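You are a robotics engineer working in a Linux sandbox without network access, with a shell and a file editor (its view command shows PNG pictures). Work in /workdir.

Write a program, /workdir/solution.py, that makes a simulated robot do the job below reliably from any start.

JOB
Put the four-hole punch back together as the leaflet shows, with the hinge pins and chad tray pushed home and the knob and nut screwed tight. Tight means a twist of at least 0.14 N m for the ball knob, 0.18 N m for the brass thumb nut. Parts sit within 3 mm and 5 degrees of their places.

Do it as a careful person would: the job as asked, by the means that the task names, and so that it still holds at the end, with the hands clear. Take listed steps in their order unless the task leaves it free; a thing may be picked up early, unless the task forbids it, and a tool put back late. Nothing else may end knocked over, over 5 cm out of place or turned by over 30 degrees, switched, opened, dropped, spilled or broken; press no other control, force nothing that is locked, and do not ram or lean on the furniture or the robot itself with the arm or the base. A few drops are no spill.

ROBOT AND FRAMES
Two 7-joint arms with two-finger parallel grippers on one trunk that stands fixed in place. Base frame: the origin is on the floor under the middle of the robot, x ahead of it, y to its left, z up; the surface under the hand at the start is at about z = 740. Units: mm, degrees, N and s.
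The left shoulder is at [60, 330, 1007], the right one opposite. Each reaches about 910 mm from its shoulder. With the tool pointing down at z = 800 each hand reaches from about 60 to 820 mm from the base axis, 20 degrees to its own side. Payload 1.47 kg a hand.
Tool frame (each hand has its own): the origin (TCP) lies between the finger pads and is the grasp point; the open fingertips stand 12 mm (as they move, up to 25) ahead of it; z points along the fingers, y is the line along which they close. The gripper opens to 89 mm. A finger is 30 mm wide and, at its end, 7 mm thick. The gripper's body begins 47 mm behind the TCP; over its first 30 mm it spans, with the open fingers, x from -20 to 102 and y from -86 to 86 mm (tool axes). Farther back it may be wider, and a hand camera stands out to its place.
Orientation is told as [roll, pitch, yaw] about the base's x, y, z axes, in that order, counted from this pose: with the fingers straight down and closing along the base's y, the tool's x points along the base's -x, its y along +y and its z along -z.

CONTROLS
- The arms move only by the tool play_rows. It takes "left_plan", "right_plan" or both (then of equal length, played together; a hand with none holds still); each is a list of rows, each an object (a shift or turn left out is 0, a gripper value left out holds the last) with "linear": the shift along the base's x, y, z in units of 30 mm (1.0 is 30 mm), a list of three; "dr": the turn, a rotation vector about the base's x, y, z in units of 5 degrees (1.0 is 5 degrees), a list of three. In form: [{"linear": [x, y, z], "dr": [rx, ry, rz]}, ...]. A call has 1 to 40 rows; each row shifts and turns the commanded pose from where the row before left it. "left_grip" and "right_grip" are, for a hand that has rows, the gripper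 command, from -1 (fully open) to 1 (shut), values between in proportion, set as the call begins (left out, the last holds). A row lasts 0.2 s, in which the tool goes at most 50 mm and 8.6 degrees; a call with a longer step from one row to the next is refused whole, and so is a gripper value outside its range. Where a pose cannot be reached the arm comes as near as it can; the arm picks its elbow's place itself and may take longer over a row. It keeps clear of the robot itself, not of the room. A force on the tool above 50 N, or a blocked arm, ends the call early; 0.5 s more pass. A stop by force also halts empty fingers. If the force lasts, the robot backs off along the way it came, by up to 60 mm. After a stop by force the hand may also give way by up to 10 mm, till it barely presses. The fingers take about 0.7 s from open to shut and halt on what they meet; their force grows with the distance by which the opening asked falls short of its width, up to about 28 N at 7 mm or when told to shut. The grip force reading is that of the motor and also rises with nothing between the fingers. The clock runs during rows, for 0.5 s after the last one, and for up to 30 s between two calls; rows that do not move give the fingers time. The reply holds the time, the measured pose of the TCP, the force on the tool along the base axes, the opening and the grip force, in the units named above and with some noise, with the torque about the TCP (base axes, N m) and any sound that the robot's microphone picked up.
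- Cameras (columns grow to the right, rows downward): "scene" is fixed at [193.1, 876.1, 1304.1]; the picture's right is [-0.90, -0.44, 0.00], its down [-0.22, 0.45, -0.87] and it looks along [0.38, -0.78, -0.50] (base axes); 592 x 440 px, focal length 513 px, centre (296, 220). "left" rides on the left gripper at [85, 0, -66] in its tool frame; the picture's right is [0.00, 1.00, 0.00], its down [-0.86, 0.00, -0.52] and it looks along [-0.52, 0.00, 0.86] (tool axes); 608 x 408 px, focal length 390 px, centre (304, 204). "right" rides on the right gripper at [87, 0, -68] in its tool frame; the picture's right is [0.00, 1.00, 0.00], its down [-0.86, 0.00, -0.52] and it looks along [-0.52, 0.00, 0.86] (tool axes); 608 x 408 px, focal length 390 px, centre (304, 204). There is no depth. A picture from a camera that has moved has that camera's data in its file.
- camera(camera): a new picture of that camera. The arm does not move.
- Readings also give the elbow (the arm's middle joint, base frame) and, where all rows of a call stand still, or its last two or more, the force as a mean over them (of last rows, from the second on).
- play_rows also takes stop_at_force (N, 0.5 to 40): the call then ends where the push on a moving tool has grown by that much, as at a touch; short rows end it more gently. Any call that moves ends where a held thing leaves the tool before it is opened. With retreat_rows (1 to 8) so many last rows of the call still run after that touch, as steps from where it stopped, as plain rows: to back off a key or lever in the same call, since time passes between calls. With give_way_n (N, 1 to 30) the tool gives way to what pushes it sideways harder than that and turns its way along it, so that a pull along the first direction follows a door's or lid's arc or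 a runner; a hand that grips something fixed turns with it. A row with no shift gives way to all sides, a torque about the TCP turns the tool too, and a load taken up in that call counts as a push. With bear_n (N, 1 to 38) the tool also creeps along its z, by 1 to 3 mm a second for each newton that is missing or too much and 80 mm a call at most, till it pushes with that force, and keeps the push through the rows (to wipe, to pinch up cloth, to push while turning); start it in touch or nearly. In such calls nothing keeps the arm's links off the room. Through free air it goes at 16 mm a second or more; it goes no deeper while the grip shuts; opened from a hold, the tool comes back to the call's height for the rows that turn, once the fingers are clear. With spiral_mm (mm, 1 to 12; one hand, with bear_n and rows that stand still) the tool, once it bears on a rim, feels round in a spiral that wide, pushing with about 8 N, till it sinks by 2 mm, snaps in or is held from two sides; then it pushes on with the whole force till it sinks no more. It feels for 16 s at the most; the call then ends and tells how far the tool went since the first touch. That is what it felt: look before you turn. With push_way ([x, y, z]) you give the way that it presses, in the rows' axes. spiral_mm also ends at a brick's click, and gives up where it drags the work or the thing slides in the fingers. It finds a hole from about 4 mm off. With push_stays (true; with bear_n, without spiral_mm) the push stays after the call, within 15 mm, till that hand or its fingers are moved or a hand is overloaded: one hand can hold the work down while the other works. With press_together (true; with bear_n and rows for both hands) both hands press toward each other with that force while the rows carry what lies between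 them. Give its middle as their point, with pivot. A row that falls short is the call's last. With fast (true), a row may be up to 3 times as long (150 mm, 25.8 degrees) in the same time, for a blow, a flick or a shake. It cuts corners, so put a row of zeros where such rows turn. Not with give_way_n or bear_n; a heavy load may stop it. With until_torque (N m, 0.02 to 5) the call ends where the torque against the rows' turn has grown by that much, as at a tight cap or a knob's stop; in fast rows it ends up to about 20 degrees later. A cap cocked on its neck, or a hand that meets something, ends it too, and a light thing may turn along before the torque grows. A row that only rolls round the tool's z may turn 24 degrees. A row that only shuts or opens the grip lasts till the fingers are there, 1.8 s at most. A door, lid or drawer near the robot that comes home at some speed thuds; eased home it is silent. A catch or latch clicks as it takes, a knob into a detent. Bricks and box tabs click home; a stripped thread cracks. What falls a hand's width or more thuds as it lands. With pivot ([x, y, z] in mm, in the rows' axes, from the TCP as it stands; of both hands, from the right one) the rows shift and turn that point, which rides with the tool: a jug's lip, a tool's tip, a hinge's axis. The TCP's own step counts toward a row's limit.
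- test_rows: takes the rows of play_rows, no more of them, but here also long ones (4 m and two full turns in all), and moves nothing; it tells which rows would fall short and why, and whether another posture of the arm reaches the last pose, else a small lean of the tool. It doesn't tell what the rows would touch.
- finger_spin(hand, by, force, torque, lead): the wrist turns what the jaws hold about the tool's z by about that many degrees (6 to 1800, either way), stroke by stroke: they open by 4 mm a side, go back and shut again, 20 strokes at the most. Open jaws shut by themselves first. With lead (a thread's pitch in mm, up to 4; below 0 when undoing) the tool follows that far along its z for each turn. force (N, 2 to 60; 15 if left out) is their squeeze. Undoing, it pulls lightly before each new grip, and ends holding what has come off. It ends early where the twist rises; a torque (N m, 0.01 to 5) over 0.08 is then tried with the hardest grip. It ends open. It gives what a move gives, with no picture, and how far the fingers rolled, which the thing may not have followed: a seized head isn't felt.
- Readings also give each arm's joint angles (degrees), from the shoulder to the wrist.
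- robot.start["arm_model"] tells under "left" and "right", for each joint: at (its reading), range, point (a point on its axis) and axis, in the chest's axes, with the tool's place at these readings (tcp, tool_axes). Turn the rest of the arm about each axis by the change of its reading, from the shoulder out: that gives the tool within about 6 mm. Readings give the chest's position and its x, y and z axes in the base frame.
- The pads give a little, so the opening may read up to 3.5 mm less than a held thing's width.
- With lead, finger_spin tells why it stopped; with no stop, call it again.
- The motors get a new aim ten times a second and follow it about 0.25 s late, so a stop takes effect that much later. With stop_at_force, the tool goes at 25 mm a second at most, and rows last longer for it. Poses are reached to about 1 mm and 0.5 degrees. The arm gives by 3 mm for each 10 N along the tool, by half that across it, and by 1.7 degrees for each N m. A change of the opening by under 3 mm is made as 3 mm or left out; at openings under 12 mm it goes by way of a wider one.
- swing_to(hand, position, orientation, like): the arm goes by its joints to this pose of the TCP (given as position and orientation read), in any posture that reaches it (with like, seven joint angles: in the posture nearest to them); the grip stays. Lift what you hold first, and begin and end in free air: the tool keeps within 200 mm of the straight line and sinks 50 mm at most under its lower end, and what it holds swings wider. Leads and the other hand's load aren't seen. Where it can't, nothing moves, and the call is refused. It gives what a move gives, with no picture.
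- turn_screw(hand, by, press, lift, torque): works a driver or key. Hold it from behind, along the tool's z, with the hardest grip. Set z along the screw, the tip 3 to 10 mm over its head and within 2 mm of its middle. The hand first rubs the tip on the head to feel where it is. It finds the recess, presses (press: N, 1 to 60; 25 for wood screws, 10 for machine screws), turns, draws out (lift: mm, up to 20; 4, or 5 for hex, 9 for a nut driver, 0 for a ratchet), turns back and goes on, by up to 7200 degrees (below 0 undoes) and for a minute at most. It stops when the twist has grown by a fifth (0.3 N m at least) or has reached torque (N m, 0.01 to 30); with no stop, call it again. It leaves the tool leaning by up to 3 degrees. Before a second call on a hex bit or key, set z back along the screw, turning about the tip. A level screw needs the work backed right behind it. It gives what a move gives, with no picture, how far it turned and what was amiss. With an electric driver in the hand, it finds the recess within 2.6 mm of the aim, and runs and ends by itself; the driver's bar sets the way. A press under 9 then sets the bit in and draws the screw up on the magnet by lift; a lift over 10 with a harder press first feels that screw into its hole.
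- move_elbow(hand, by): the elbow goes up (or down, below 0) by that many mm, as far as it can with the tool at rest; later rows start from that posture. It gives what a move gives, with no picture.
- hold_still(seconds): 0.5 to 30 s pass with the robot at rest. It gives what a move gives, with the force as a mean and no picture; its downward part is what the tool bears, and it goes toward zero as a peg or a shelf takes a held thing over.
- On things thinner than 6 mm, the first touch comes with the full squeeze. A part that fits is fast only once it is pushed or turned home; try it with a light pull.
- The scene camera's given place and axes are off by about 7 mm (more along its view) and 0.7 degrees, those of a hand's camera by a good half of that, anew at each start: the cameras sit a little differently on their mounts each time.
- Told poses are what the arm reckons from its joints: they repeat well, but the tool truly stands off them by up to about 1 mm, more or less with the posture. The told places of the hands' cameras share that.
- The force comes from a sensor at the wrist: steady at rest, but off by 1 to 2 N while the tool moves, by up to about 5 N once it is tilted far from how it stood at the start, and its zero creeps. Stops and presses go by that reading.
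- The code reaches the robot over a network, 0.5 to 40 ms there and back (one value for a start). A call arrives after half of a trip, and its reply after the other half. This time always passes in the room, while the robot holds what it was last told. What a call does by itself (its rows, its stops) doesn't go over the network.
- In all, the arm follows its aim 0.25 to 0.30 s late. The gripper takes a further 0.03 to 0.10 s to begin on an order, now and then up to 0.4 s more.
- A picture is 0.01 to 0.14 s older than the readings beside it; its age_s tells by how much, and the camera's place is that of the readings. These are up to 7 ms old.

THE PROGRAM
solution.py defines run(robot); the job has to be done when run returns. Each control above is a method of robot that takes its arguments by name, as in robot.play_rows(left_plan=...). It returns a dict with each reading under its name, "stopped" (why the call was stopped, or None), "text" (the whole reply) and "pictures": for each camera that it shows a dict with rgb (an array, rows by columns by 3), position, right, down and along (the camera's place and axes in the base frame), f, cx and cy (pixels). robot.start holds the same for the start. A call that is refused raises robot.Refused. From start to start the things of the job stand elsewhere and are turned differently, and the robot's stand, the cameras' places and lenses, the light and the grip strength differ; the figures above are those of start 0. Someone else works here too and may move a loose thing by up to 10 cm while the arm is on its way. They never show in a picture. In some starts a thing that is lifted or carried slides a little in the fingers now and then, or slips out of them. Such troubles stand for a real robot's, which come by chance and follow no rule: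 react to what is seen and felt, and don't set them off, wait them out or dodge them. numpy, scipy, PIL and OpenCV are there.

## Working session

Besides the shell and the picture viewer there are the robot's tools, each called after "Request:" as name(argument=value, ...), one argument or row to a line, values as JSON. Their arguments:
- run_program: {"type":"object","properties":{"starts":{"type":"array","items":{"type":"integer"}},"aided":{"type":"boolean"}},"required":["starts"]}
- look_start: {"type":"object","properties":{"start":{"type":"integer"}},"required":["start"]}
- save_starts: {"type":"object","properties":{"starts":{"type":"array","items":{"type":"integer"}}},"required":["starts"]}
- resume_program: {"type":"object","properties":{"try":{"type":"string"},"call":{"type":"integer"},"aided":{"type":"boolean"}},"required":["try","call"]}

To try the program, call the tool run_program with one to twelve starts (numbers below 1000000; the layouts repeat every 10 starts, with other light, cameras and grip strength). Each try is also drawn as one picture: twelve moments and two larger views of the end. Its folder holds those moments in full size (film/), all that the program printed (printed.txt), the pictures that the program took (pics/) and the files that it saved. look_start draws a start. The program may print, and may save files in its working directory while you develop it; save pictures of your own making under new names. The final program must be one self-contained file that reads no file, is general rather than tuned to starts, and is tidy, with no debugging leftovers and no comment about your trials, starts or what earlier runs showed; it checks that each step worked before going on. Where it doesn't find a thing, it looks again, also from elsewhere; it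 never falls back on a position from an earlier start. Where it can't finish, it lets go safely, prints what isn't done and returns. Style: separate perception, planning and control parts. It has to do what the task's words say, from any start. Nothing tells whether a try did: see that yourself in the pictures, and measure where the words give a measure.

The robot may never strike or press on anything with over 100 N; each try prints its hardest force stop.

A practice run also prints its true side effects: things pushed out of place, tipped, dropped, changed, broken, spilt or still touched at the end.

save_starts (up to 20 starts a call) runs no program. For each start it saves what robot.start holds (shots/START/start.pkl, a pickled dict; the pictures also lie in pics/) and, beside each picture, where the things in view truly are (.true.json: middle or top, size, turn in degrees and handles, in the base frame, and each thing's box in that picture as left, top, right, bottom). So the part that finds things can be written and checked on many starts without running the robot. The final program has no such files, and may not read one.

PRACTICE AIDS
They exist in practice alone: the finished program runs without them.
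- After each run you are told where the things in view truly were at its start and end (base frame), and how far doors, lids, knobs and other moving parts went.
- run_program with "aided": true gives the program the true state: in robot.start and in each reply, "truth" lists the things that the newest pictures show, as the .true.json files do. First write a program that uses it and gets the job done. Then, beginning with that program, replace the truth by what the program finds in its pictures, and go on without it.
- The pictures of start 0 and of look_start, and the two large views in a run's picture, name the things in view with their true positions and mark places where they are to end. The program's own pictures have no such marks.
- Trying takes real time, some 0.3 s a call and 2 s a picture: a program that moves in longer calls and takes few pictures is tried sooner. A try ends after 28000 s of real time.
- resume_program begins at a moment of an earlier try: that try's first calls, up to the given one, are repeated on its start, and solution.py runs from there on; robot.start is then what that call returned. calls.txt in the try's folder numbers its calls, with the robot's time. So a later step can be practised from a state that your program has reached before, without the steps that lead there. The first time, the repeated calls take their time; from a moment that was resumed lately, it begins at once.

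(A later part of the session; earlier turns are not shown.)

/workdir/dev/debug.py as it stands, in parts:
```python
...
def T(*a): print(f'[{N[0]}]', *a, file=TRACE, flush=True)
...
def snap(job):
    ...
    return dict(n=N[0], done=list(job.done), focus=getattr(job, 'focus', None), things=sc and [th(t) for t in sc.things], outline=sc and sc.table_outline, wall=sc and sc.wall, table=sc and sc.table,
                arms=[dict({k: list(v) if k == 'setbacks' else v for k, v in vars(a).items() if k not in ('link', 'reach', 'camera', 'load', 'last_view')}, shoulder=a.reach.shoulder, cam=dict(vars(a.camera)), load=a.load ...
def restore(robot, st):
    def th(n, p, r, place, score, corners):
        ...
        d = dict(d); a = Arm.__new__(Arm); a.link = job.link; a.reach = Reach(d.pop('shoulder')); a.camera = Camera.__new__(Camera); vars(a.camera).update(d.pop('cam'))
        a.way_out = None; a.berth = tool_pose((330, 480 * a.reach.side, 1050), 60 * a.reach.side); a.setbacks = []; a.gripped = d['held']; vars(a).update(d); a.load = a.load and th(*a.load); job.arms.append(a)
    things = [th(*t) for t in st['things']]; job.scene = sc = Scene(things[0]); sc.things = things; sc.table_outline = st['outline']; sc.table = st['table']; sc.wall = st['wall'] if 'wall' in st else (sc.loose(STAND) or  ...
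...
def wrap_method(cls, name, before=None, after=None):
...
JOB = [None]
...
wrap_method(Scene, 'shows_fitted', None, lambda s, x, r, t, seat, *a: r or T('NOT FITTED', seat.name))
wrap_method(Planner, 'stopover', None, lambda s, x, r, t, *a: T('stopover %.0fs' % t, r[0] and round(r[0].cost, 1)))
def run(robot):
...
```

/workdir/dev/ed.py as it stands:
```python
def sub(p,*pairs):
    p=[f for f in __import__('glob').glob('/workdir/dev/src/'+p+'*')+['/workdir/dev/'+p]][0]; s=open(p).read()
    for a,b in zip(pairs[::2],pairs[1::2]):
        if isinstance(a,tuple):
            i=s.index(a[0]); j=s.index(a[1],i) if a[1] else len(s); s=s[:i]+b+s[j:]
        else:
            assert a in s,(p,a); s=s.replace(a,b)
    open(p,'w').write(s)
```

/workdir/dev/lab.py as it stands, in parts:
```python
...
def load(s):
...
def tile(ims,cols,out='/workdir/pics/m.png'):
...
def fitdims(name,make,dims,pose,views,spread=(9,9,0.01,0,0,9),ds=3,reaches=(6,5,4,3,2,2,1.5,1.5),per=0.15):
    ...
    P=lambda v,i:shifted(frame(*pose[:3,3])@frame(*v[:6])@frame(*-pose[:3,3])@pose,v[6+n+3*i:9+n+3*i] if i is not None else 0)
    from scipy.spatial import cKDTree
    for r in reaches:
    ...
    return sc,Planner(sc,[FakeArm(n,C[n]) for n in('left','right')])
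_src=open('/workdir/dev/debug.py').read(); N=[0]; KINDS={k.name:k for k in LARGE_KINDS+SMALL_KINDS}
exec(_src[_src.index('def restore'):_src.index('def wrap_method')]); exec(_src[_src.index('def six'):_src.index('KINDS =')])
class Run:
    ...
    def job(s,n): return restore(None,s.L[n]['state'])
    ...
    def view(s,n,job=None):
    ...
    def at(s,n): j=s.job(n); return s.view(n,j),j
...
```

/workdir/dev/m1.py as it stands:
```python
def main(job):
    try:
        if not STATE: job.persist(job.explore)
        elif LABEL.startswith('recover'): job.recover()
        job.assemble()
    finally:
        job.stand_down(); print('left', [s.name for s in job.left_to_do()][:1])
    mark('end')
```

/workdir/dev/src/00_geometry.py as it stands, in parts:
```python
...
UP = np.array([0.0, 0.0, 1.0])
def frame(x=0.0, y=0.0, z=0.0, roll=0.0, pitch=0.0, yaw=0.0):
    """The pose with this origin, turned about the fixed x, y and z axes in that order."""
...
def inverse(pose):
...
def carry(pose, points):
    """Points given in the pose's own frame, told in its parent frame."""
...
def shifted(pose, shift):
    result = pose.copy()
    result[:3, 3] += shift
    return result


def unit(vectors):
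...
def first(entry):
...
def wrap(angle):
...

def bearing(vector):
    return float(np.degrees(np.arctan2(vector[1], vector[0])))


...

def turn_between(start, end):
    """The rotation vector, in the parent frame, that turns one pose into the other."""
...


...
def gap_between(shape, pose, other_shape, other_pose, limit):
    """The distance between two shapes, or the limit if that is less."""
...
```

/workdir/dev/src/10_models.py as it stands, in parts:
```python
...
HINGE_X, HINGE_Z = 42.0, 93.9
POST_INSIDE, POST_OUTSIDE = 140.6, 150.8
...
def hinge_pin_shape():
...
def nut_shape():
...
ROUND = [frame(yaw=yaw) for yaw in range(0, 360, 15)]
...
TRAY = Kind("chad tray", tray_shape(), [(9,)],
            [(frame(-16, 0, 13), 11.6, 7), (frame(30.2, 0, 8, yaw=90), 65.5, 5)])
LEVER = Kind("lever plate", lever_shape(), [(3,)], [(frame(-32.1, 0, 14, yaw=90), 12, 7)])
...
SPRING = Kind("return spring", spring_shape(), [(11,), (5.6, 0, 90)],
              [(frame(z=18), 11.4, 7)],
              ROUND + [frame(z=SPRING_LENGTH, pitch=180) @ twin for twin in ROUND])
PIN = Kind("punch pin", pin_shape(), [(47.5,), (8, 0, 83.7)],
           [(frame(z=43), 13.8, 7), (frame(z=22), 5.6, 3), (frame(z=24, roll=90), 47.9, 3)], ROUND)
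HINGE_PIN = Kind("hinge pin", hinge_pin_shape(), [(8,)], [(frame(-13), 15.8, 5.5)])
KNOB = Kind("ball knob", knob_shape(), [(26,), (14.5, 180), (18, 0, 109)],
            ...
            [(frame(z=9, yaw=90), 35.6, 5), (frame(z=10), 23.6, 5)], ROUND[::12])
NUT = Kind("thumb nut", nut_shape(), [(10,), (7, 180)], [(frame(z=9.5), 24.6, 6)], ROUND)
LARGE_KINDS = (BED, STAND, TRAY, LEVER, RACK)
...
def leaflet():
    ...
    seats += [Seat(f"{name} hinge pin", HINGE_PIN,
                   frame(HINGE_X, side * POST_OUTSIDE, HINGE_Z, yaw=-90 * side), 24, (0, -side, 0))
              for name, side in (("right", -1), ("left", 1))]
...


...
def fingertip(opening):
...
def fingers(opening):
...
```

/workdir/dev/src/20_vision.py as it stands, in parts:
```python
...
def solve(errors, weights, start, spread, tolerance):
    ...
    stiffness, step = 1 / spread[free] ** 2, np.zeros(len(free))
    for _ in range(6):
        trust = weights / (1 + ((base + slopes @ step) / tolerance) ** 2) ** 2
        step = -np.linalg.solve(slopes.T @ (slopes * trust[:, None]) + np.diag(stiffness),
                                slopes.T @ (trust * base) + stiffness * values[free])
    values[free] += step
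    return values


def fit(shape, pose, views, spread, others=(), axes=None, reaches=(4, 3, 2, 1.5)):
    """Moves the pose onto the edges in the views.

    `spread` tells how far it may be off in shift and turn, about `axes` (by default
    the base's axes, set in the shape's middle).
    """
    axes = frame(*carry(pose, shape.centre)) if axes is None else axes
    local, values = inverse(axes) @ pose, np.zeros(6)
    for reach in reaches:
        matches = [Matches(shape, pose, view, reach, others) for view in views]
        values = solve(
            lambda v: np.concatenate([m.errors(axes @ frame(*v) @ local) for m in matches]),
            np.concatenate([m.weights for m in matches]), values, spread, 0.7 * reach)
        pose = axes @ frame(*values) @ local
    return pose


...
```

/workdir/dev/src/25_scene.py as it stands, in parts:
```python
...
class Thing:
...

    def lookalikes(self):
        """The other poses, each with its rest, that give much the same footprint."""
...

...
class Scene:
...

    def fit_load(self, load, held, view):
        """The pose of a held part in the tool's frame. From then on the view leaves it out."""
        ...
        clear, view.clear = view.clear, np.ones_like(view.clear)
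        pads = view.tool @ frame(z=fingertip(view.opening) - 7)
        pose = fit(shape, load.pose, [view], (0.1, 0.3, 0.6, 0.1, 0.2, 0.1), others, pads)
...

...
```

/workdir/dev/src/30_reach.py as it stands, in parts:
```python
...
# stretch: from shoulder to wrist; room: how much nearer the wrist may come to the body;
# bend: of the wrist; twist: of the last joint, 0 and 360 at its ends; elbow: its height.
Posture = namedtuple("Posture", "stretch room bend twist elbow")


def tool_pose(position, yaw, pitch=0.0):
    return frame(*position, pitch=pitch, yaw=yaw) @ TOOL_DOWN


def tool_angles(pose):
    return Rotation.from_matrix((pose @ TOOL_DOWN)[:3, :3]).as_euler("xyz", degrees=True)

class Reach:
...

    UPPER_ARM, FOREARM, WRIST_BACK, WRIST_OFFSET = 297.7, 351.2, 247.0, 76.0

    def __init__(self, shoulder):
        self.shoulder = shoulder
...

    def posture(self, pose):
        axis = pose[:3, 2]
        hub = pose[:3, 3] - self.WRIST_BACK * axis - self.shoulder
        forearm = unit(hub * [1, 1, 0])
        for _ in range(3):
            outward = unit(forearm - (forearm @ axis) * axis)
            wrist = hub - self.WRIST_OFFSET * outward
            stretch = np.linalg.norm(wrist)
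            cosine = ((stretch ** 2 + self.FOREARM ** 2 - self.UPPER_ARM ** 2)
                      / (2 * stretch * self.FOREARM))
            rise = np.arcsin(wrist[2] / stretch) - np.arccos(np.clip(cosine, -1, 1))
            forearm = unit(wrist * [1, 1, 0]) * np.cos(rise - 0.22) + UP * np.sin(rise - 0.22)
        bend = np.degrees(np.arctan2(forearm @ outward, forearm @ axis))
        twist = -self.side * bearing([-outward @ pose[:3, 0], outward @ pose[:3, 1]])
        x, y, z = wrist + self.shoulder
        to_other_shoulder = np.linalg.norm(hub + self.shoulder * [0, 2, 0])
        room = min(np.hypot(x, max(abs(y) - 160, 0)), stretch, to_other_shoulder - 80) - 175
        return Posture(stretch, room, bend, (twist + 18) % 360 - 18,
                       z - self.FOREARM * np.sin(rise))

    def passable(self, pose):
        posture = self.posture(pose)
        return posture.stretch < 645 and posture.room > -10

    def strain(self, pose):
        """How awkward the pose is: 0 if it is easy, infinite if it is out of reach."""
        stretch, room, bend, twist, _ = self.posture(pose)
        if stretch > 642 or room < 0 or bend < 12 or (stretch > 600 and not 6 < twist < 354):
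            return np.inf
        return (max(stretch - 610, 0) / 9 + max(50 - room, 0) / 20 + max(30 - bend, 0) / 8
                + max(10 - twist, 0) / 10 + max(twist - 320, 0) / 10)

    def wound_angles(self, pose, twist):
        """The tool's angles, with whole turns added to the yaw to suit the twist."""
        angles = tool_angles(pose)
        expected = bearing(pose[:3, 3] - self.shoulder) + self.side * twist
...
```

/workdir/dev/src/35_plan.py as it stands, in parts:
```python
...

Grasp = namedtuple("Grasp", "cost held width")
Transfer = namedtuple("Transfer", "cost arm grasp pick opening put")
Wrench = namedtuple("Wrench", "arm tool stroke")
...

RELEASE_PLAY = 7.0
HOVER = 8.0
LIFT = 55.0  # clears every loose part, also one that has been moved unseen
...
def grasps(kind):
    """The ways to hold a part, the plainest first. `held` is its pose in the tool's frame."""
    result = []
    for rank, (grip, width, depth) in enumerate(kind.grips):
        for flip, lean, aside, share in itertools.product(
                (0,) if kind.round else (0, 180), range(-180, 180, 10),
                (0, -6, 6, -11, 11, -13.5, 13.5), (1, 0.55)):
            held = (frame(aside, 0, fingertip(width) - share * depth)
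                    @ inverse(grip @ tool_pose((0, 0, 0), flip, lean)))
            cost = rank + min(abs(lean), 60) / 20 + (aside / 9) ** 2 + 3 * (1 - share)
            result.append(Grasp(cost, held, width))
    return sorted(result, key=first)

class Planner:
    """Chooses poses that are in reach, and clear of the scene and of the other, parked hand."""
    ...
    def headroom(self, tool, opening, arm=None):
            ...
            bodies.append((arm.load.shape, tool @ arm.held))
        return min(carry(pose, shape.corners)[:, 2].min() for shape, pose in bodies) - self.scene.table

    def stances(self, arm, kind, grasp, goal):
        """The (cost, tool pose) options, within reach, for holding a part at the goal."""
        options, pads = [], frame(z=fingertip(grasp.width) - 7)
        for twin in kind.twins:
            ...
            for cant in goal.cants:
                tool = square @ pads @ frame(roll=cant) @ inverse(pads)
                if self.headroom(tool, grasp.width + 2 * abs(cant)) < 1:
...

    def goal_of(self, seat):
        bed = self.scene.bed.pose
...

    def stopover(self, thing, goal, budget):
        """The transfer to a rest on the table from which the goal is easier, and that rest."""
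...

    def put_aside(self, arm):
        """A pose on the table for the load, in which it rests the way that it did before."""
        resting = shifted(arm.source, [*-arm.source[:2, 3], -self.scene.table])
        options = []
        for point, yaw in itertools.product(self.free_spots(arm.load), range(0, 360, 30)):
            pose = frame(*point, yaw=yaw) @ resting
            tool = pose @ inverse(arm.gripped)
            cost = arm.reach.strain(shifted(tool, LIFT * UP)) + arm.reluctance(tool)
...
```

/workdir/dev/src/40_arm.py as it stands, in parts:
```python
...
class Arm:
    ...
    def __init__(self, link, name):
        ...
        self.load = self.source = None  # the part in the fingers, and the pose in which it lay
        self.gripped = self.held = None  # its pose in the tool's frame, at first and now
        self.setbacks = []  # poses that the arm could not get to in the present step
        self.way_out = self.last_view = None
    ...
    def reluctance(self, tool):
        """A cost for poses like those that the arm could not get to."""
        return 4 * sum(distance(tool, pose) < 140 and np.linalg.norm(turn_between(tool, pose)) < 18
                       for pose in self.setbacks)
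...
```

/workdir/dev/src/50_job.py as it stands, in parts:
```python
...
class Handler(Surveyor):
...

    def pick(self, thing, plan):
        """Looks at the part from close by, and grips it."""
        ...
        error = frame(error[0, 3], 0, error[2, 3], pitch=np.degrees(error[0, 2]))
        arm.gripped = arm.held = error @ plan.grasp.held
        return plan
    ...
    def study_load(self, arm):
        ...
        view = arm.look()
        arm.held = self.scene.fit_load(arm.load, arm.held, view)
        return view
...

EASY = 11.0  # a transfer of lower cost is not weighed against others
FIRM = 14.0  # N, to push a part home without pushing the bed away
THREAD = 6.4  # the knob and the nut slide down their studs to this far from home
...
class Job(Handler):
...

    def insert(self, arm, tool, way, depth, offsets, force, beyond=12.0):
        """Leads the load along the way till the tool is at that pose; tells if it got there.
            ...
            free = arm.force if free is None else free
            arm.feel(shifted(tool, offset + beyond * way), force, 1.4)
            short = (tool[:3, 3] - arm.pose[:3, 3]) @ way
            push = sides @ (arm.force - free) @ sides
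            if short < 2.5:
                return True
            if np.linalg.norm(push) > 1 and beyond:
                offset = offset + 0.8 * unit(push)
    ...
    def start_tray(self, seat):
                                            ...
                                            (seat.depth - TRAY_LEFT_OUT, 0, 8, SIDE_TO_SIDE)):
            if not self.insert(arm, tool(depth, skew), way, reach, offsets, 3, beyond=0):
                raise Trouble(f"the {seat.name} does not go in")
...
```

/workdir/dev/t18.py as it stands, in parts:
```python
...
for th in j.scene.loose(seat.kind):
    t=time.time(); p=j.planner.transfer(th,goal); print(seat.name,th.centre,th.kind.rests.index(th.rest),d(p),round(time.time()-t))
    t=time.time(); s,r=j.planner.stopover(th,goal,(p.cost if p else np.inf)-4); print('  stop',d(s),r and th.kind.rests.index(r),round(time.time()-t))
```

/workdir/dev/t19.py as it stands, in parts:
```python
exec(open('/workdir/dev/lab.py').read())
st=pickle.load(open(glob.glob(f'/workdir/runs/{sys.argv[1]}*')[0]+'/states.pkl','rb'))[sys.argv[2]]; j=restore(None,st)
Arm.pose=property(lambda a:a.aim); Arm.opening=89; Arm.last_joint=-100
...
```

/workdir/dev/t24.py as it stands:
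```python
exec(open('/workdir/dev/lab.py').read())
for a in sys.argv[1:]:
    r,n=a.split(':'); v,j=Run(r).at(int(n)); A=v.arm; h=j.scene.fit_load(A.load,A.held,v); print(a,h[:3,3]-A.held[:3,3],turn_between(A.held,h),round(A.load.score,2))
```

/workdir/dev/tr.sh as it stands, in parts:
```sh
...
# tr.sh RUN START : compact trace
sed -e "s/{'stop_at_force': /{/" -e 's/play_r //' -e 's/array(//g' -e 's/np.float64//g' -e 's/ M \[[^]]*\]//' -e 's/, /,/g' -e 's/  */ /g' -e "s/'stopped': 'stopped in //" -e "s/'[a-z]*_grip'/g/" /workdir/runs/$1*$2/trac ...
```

```bash
cd /workdir/dev; grep -h "left the tool" ../runs/02[67]*/trace.txt | sed -E 's/ F .* w / w /; s/ j.*stopped in//; s/: the held.*//' | cut -c1-120; cat > /tmp/e.py <<'E'
from ed import sub
sub('10','''                   frame(HINGE_X, side * POST_OUTSIDE, HINGE_Z, yaw=-90 * side), 24, (0, -side, 0))''','''                   frame(HINGE_X, side * POST_OUTSIDE, HINGE_Z + 0.5, yaw=-90 * side), 24,
                   (0, -side, 0))''',
'hinge_pin_shape(), [(8,)], [(frame(-13), 15.8, 5.5)])','''hinge_pin_shape(), [(8,), (14, 0, -90)],
                 [(frame(-13), 15.8, 5.5)], [frame(roll=roll) for roll in range(0, 360, 45)])''',
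'nut_shape(), [(10,), (7, 180)], [(frame(z=9.5), 24.6, 6)], ROUND)','''nut_shape(), [(10,), (7, 180), (14, 0, 90)],
           [(frame(z=9.5), 24.6, 6), (frame(z=6.5), 24.6, 6)], ROUND)''')
sub('35','"Grasp", "cost held width")','"Grasp", "cost held width pinch")',
'''    """The ways to hold a part, the plainest first. `held` is its pose in the tool's frame."""''','''    """The ways to hold a part, the plainest first.

    `held` is the part's pose in the tool's frame, and `pinch` where the pads touch it.
    """''',
'''            held = (frame(aside, 0, fingertip(width) - share * depth)
                    @ inverse(grip @ tool_pose((0, 0, 0), flip, lean)))
''','''            pinch = frame(aside, 0, fingertip(width) - share * depth)
            held = pinch @ inverse(grip @ tool_pose((0, 0, 0), flip, lean))
''',"Grasp(cost, held, width)","Grasp(cost, held, width, pinch)",
"options, pads = [], frame(z=fingertip(grasp.width) - 7)","options = []","square @ pads @ frame(roll=cant) @ inverse(pads)","square @ grasp.pinch @ frame(roll=cant) @ inverse(grasp.pinch)",
"inverse(arm.gripped)","inverse(arm.grasp.held)")
sub('25',"def fit_load(self, load, held, view):","def fit_load(self, load, held, pinch, view):","pads = view.tool @ frame(z=fingertip(view.opening) - 7)","pads = view.tool @ pinch")
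sub('40',"        self.gripped = self.held = None  # its pose in the tool's frame, at first and now\n","        self.grasp = self.held = None  # how it was taken, and its pose in the tool's frame now\n")
sub('50',"        arm.gripped = arm.held = error @ plan.grasp.held","        arm.grasp, arm.held = plan.grasp, error @ plan.grasp.held","inverse(arm.gripped)","inverse(arm.grasp.held)","fit_load(arm.load, arm.held, view)","fit_load(arm.load, arm.held, arm.grasp.pinch, view)",
"            if short < 2.5:\n                return True","            if short < (2.5 if arm.load.kind in (SPRING, LEVER, STOP, TRAY) else 3.5):\n                return True")
sub('debug.py',"a.gripped = d['held']; vars(a).update(d);","vars(a).update(d); a.grasp = Grasp(*(d.get('grasp') or (0, d['held'], 0, frame(z=18))));","list(v) if k == 'setbacks' else v","list(v) if k == 'setbacks' else v and tuple(v) if k == 'grasp' else v")
open('m5.py','w').write('''import random
RATE = {'punch head': .25, 'return spring': .25, 'punch pin': .3, 'lever plate': .7, 'hinge pin': .4, 'ball knob': .7, 'paper stop': .6, 'thumb nut': .7, 'chad tray': .5}
FRESH = [False]; RNG = random.Random(); DROPPED = set()
wrap_method(Arm, 'lift', None, lambda *a: FRESH.__setitem__(0, True))
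_move = Arm.move
def move(self, *poses, **k):
    if FRESH[0] and self.load:
        FRESH[0] = False; key = len(JOB[0].done)
        if key not in DROPPED and RNG.random() < RATE[self.load.kind.name]:
            DROPPED.add(key); rows = self.rows(poses, 40); n = RNG.randrange(1, min(len(rows), 24))
            self.play(rows[:n]); self.play((rows + [{}] * 3)[n:n + 3], **self.grip(self.opening + 8)); self.play([{}] * 3); self.open_to(0)
            self.give_up(f'INJECT {self.load.kind.name} {n}/{len(rows)}', poses[-1])
    return _move(self, *poses, **k)
Arm.move = move
'''+open('m1.py').read().replace("    try:\n","    RNG.seed(str(job.link.readings['left_position']))\n    try:\n"))
E
PYTHONPATH=. python /tmp/e.py; sed -i 's/fit_load(A.load,A.held,v)/fit_load(A.load,A.held,frame(11,0,19) if n=="451" else A.grasp.pinch,v)/' t24.py;  python t24.py 026_start78:451 027_start79:206
cat > t25.py <<'E'
exec(open('/workdir/dev/lab.py').read())
# plan chains from every rest
Arm.pose=property(lambda a:a.aim); Arm.opening=89; Arm.last_joint=-100
S=pickle.load(open(glob.glob('/workdir/runs/027_start74*')[0]+'/states.pkl','rb'))
def d(p): return '%s%.0f(w%.0f p%.0f>%.0f)'%(p.arm.name[0],p.cost,p.grasp.width,tool_angles(p.pick)[1],tool_angles(p.put)[1])
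for lab in sys.argv[1:]:
    seat=[s for s in leaflet() if s.name==lab][0]
    for i,rest in enumerate(seat.kind.rests):
        if not i: continue
        j=restore(None,S[lab]); goal=j.planner.goal_of(seat); th=j.scene.loose(seat.kind)[0]; th.rest=rest; th.pose=frame(*j.planner.free_spots(th)[1],yaw=20)@rest.pose; o=[]; t=time.time()
        for _ in range(4):
            p=j.planner.transfer(th,goal)
            if p and p.cost<EASY: o.append(d(p)); break
            s,r=j.planner.stopover(th,goal,(p.cost if p else np.inf)-1)
            if not s: o.append(p and d(p)); break
            o.append(d(s)+'=>%d'%seat.kind.rests.index(r)); th.pose=s.put@s.grasp.held; th.rest=r
        print(lab,i,o,round(time.time()-t),flush=True)
E
(timeout 560 python t25.py 'punch head 1' 'return spring 1' 'punch pin 1' & timeout 560 python t25.py 'right hinge pin' 'ball knob' 'paper stop' 'thumb nut'; wait)
```

```text
[48] 77.0 play_r r 3  [695.6, -301.3, 787.1] [0.1, -9.9, -146.7] w 0.0 22.7 row 3 (right hand)
[185] 335.9 play_r l 20  [496.7, 139.6, 858.1] [0.2, 0.1, -7.3] w 0.0 22.5 row 12 (left hand)
[249] 460.1 play_r l 22  [723.5, 410.3, 973.9] [0.0, 0.1, 28.2] w 0.0 22.5 row 5 (left hand)
[474] 897.7 play_r l 18  [331.7, -121.0, 821.2] [-0.2, 0.0, -30.1] w 0.0 22.6 row 5 (left hand)
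[74] 92.2 play_r r 28  [496.4, -410.5, 910.4] [-0.1, -9.9, -100.2] w 0.0 21.9 row 12 (right hand)
026_start78:451 [ 0.04 -0.25  1.22] [ 0. -0. -0.] 0.23
027_start79:206 [ 0.   -0.11 -0.05] [-0.01 -0.   -0.  ] 0.45
right hinge pin 1 [None] 114
punch head 1 1 ['l10(w24 p-40>50)=>4', 'l9(w24 p-40>50)=>0', 'l4(w24 p-10>-10)'] 295
ball knob 1 ['l8(w36 p30>-41)=>2', None] 236
ball knob 2 [None] 20
paper stop 1 [None] 145
```

```bash
cd /workdir/dev; cp -r src /tmp/src_bak6; cat > /tmp/e.py <<'E'
from ed import sub
sub('00',"from scipy.spatial import","from scipy.sparse.csgraph import dijkstra\nfrom scipy.spatial import",
("def bearing","def turn_between"),'''def dot(a, b):
    return (a * b).sum(-1)


def bearing(vectors):
    return np.degrees(np.arctan2(vectors[..., 1], vectors[..., 0]))


def angle_between(a, b):
    return np.degrees(np.arccos(np.clip(dot(unit(a), unit(b)), -1, 1)))


''',"    result[:3, 3] += shift","    result[..., :3, 3] += shift")
sub('30',("    def posture","    def wound_angles"),'''    def posture(self, pose):
        """The posture for a tool pose, or for each in an array of them."""
        axis = pose[..., :3, 2]
        hub = pose[..., :3, 3] - self.WRIST_BACK * axis - self.shoulder
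        forearm = ahead = unit(hub * [1, 1, 0])
        for _ in range(3):
            outward = unit(forearm - dot(forearm, axis)[..., None] * axis)
            wrist = hub - self.WRIST_OFFSET * outward
            stretch = np.linalg.norm(wrist, axis=-1)
            cosine = ((stretch ** 2 + self.FOREARM ** 2 - self.UPPER_ARM ** 2)
                      / (2 * stretch * self.FOREARM))
            rise = np.arcsin(wrist[..., 2] / stretch) - np.arccos(np.clip(cosine, -1, 1))
            slope = rise[..., None] - self.FOREARM_KINK
            forearm = unit(wrist * [1, 1, 0]) * np.cos(slope) + UP * np.sin(slope)
        twist = self.side * (bearing(np.einsum("...i,...ij", outward, pose[..., :3, :3])) - 180)
        x, y, z = (wrist + self.shoulder).T
        to_trunk = np.hypot(x, beyond(abs(y), 160))
        to_other_shoulder = np.linalg.norm(hub + self.shoulder * [0, 2, 0], axis=-1)
        return Posture(stretch, np.min([to_trunk, stretch, to_other_shoulder - 80], axis=0) - 175,
                       angle_between(forearm, axis), (twist + 18) % 360 - 18,
                       -dot(outward, ahead), z - self.FOREARM * np.sin(rise))

    def passable(self, pose):
        posture = self.posture(pose)
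        return posture.stretch < 645 and posture.room > -10

    def strain(self, pose):
        """How awkward the pose is: 0 if it is easy, infinite if it is out of reach."""
        stretch, room, bend, twist, flip, _ = self.posture(pose)
        barred = ((stretch > 642) | (room < 0) | (bend < 12)
                  | (stretch > 600) & (abs(twist - 180) > 174))
        return (np.where(barred, np.inf, 0) + beyond(stretch, 610) / 9 + beyond(50, room) / 20
                + beyond(30, bend) / 8 + beyond(abs(twist - 165), 155) / 10 + 5 * beyond(flip, 0))

''',"    UPPER_ARM, FOREARM, WRIST_BACK, WRIST_OFFSET = 297.7, 351.2, 247.0, 76.0\n","    UPPER_ARM, FOREARM, WRIST_BACK, WRIST_OFFSET = 297.7, 351.2, 247.0, 76.0\n    FOREARM_KINK = np.radians(12.6)\n",
("# bend: of the wrist","def tool_pose"),'''# bend: of the wrist; twist: of the last joint, 0 and 360 at its ends;
# flip: above 0 where the wrist is bent upward; elbow: its height.
Posture = namedtuple("Posture", "stretch room bend twist flip elbow")


def beyond(value, limit):
    return np.maximum(value - limit, 0)


''')
sub('40',("        return 4 * sum(distance","    def look"),'''        return 4 * sum((np.linalg.norm((tool - pose)[..., :3, 3], axis=-1) < 140)
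                       & (np.abs(tool - pose)[..., :3, :3].max((-2, -1)) < 0.27)
                       for pose in self.setbacks)

''')
sub('35',("    def stances","    def goal_of"),'',
("    def stopover","    def put_aside"),'''    def halts(self, thing):
        """Sites on the table where the thing could be set down and taken anew."""
        steady = thing.kind.rests[1:] if thing.kind is PIN else thing.kind.rests
        for point, rest in itertools.product(self.free_spots(thing), steady):
            for yaw in range(0, 1 if rest.round else 360, 45):
                there = Thing(thing.kind, frame(*point, yaw=yaw) @ rest.pose)
                if all(there.gap_to(other, 10) >= 10
                       for other in self.scene.things if other is not thing):
                    yield Site(self, thing, Goal(there.pose, LIFT * UP), rest)

    def transfer(self, thing, goal, budget, halts=()):
        """The first leg of the best way for the thing to the goal, with the whole way's cost.

        Legs are taken to be clear until they lie on the cheapest way and are looked into.
        """
        cants = (0,) if thing.kind.large else (0, 7, -7)
        sites = [Site(self, thing, Goal(thing.pose, LIFT * UP, cants=cants), thing.rest),
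                 Site(self, thing, goal), *halts]
        bounds = np.array([site.bounds for site in sites])
        weights, changed, legs = np.zeros((len(sites), len(sites))), range(len(sites)), {}
        while True:
            for i in changed:
                bounds[i] = sites[i].bounds
                weights[i] = weights[:, i] = 1 + (bounds + bounds[i]).min(axis=(1, 2))
            costs, onward = dijkstra(weights, indices=1, return_predecessors=True)
            if costs[0] > budget:
                return None
            here = 0
            while here != 1 and (here, onward[here]) in legs:
                here = onward[here]
            if here == 1:
                return legs[0, onward[0]]._replace(cost=costs[0])
            changed = here, onward[here]
            legs[changed] = sites[here].leg_to(sites[onward[here]])

''',
"class Planner:",'''class Site:
    """The stances, or tool poses, in which the hands could hold a thing at a goal.

    `bounds` holds the least cost for each arm and grasp. Nearness to other things is slow
    to reckon, so it is counted in only for those that are asked for.
    """

    def __init__(self, planner, thing, goal, rest=None):
        self.planner, self.thing, self.goal, self.rest = planner, thing, goal, rest
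        self.grasps, self.chosen = grasps(thing.kind), {}
        plainness, held, widths, pinch = map(np.array, zip(*self.grasps))
        square = goal.pose @ np.array(thing.kind.twins) @ np.linalg.inv(held)[:, None]
        usable = (np.abs(square[..., 2, 1]) < 0.03) & (square[..., 2, 2] < -0.42)
        if goal.coaxial:
            usable[(held[:, 2, 2] > -0.999) | (np.abs(held[:, 0, 3]) > 0.1)] = False
        index = np.nonzero(usable)[0]
        tools = np.vstack([square[usable] @ (pinch @ frame(roll=cant) @ np.linalg.inv(pinch))[index]
                           for cant in goal.cants])
        cant, index = np.repeat(np.abs(goal.cants), len(index)), np.tile(index, len(goal.cants))
        cost = plainness[index] / 2 + cant / 2 + (angle_between(tools[:, :3, 2], -UP) / 30) ** 2
        if goal.sight is not None:
            cost += (wrap(bearing(-tools[:, :3, 0]) - bearing(goal.sight)) / 70) ** 2
        for width in set(widths):
            cost[(widths[index] == width) & (planner.headroom(tools, width) < 1 + cant / 7)] = np.inf
        self.tools, self.index, self.costs = tools, index, []
        self.bounds = np.full((len(planner.arms), len(self.grasps)), np.inf)
        for arm, bounds in zip(planner.arms, self.bounds):
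            strain = np.maximum(*map(arm.reach.strain, (tools, shifted(tools, goal.back))))
            self.costs.append(cost + strain + arm.reluctance(tools)
                              + beyond(arm.reach.posture(tools).twist, 0) / 200 + 0.15 * arm.parked)
            np.minimum.at(bounds, index, np.where(self.costs[-1] < AWKWARD, self.costs[-1], np.inf))

    def choose(self, hand, number):
        """Finds the best clear stance, and the opening for it, for that arm and grasp."""
        arm, back, costs = self.planner.arms[hand], self.goal.back, self.costs[hand]
        grasp, least, best = self.grasps[number], AWKWARD, None
        if gap_between(self.thing.shape, grasp.held, fingers(round(grasp.width + 6)), np.eye(4), 2) > 1.2:
            for i in sorted(np.flatnonzero(self.index == number), key=costs.item):
                for play, cost in ((8, costs[i] + 0.5), (16, costs[i])) if self.rest else (
                        (RELEASE_PLAY, costs[i]),):
                    gap = 9.0
                    for shift in (0, back / 2, back, back + 30 * UP):
                        if costs[i] + crowding(gap) < least:
                            gap = self.planner.clearance(arm, shifted(self.tools[i], shift),
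                                                         grasp.width + play, gap, self.thing)
                    if cost + crowding(gap) < least:
                        least, best = cost + crowding(gap), (self.tools[i], grasp.width + play)
                    elif costs[i] + crowding(gap) >= least:
                        break
        self.chosen[hand, number] = best
        self.bounds[hand, number] = least if best else np.inf

    def leg_to(self, other):
        """The best transfer, with one hand and one grasp, to the other site, or None."""
        while True:
            totals = self.bounds + other.bounds
            key = hand, number = np.unravel_index(totals.argmin(), totals.shape)
            unchecked = [site for site in (self, other) if key not in site.chosen]
            if totals[key] == np.inf:
                return None
            if not unchecked:
                return Transfer(totals[key], self.planner.arms[hand], self.grasps[number],
                                *self.chosen[key], other.chosen[key][0], other.rest)
            unchecked[0].choose(hand, number)


def crowding(gap):
    """The cost of passing other things so closely."""
    return (9 - gap) ** 2 / 16 if gap > 1.2 else np.inf


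class Planner:''',
'"Transfer", "cost arm grasp pick opening put")','"Transfer", "cost arm grasp pick opening put rest")',
"RELEASE_PLAY = 7.0\n","AWKWARD = 20.0  # no stance of higher cost is used\nRELEASE_PLAY = 7.0\n",
'''        return min(carry(pose, shape.corners)[:, 2].min() for shape, pose in bodies) - self.scene.table
''','''        return np.min([(pose[..., 2, :3] @ shape.corners.T).min(-1) + pose[..., 2, 3]
                       for shape, pose in bodies], axis=0) - self.scene.table
''')
sub('50',("        for _ in range(4):\n            plans","    def pick"),'''        for _ in range(6):
            thing, plan = self.choose(self.find(kind), goal)
            self.pick(thing, plan)
            if plan.rest is None:
                return plan
            self.set_down(plan.arm, plan.put @ plan.grasp.held, plan.rest)
        raise Trouble(f"the {kind.name} does not come to lie well")

    def choose(self, things, goal):
        """The first of the things that is easy to bring to the goal, or else the easiest."""
        options = []
        for thing in things:
            plan = self.planner.transfer(thing, goal, HOPELESS)
            if plan and plan.cost < EASY:
                return thing, plan
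            options.append((plan.cost if plan else HOPELESS, thing))
        for _, thing in sorted(options, key=first):
            plan = self.planner.transfer(thing, goal, HOPELESS, self.planner.halts(thing))
            if plan:
                return thing, plan
        self.focus = things[0].centre
        raise Trouble(f"no hand can bring the {things[0].kind.name} there")

''',"EASY = 11.0  # a transfer of lower cost is not weighed against others\n","EASY, HOPELESS = 12.0, 100.0  # costs of transfers\n","force, beyond=12.0)","force, overshoot=12.0)","offset + beyond * way","offset + overshoot * way","> 1 and beyond:","> 1 and overshoot:","3, beyond=0)","3, overshoot=0)")
sub('debug.py',"wrap_method(Planner, 'stopover', None, lambda s, x, r, t, *a: T('stopover %.0fs' % t, r[0] and round(r[0].cost, 1)))","wrap_method(Job, 'choose', None, lambda s, x, r, t, *a: (r[1].rest or t > 5) and T('stopover %.0fs' % t, r[1].rest and r[0].kind.rests.index(r[1].rest)))")
sub('t25.py',("            p=j.planner.transfer","        print(lab"),'''            try: s=j.choose([th],goal)[1]
            except Trouble: o.append(None); break
            o.append(d(s))
            if not s.rest: break
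            o[-1]+='=>%d'%seat.kind.rests.index(s.rest); th.pose=s.put@s.grasp.held; th.rest=s.rest
''')
sub('t18.py',("    t=time.time(); p=j.planner",None),"    t=time.time(); p=j.choose([th],goal)[1]; print(seat.name,th.centre,th.kind.rests.index(th.rest),d(p),p.rest and th.kind.rests.index(p.rest),round(time.time()-t,1))\n")
E
PYTHONPATH=. python /tmp/e.py; python t18.py 026_start76 'punch head 4'| sed 's/np.float64//g;s/array//g'; python t18.py 027_start70 'punch pin 4'| sed 's/np.float64//g;s/array//g'; (timeout 500 python t25.py 'punch head 1' 'return spring 1' 'punch pin 1' & timeout 500 python t25.py 'right hinge pin' 'ball knob' 'paper stop' 'thumb nut'; wait)
```

```text
punch head 4 [ 830.89 -143.32  749.24] 0 ((17.7), 'right', ([ 823.09, -147.88,  764.89]), ([  0.  , -30.  ,  30.04]), ([ 486.35, -213.57,  764.89]), ([   0.,  -30., -135.]), 50.5) 0 5.9
punch pin 4 [853.94 254.55 755.24] 0 ((13.8), 'left', ([840.87, 267.62, 784.32]), ([ -0., -30., -45.]), ([599.57, 123.84, 814.84]), ([  0.  , -30.  ,  28.81]), 13.8) None 6.3
right hinge pin 1 [None] 5
ball knob 1 [None] 1
ball knob 2 [None] 1
paper stop 1 [None] 7
punch head 1 1 ['l26(w24 p-40>50)=>4', 'r14(w24 p60>-30)=>0', 'r5(w24 p-10>-10)'] 31
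paper stop 2 ['r21(w24 p-30>60)=>0', 'l6(w24 p0>0)'] 25
thumb nut 1 [None] 2
thumb nut 2 [None] 2
punch head 1 2 ['l26(w26 p-40>50)=>4', 'l13(w24 p50>-40)=>0', 'l4(w24 p-10>-10)'] 30
punch head 1 3 ['l25(w26 p-30>60)=>4', 'l13(w24 p50>-40)=>0', 'l4(w24 p-10>-10)'] 25
punch head 1 4 ['r16(w24 p-30>60)=>0', 'l5(w24 p-10>-10)'] 17
punch head 1 5 ['l16(w24 p-30>60)=>0', 'l5(w24 p-10>-10)'] 8
return spring 1 1 ['r19(w11 p60>-30)'] 3
punch pin 1 1 ['l14(w14 p34>-50)'] 3
```

```bash
cd /workdir/dev; wc -l src/*
```

```text
   204 src/00_geometry.py
   256 src/10_models.py
   323 src/20_vision.py
   418 src/25_scene.py
    90 src/30_reach.py
   297 src/35_plan.py
   187 src/40_arm.py
   454 src/50_job.py
    13 src/60_run.py
  2242 total
```

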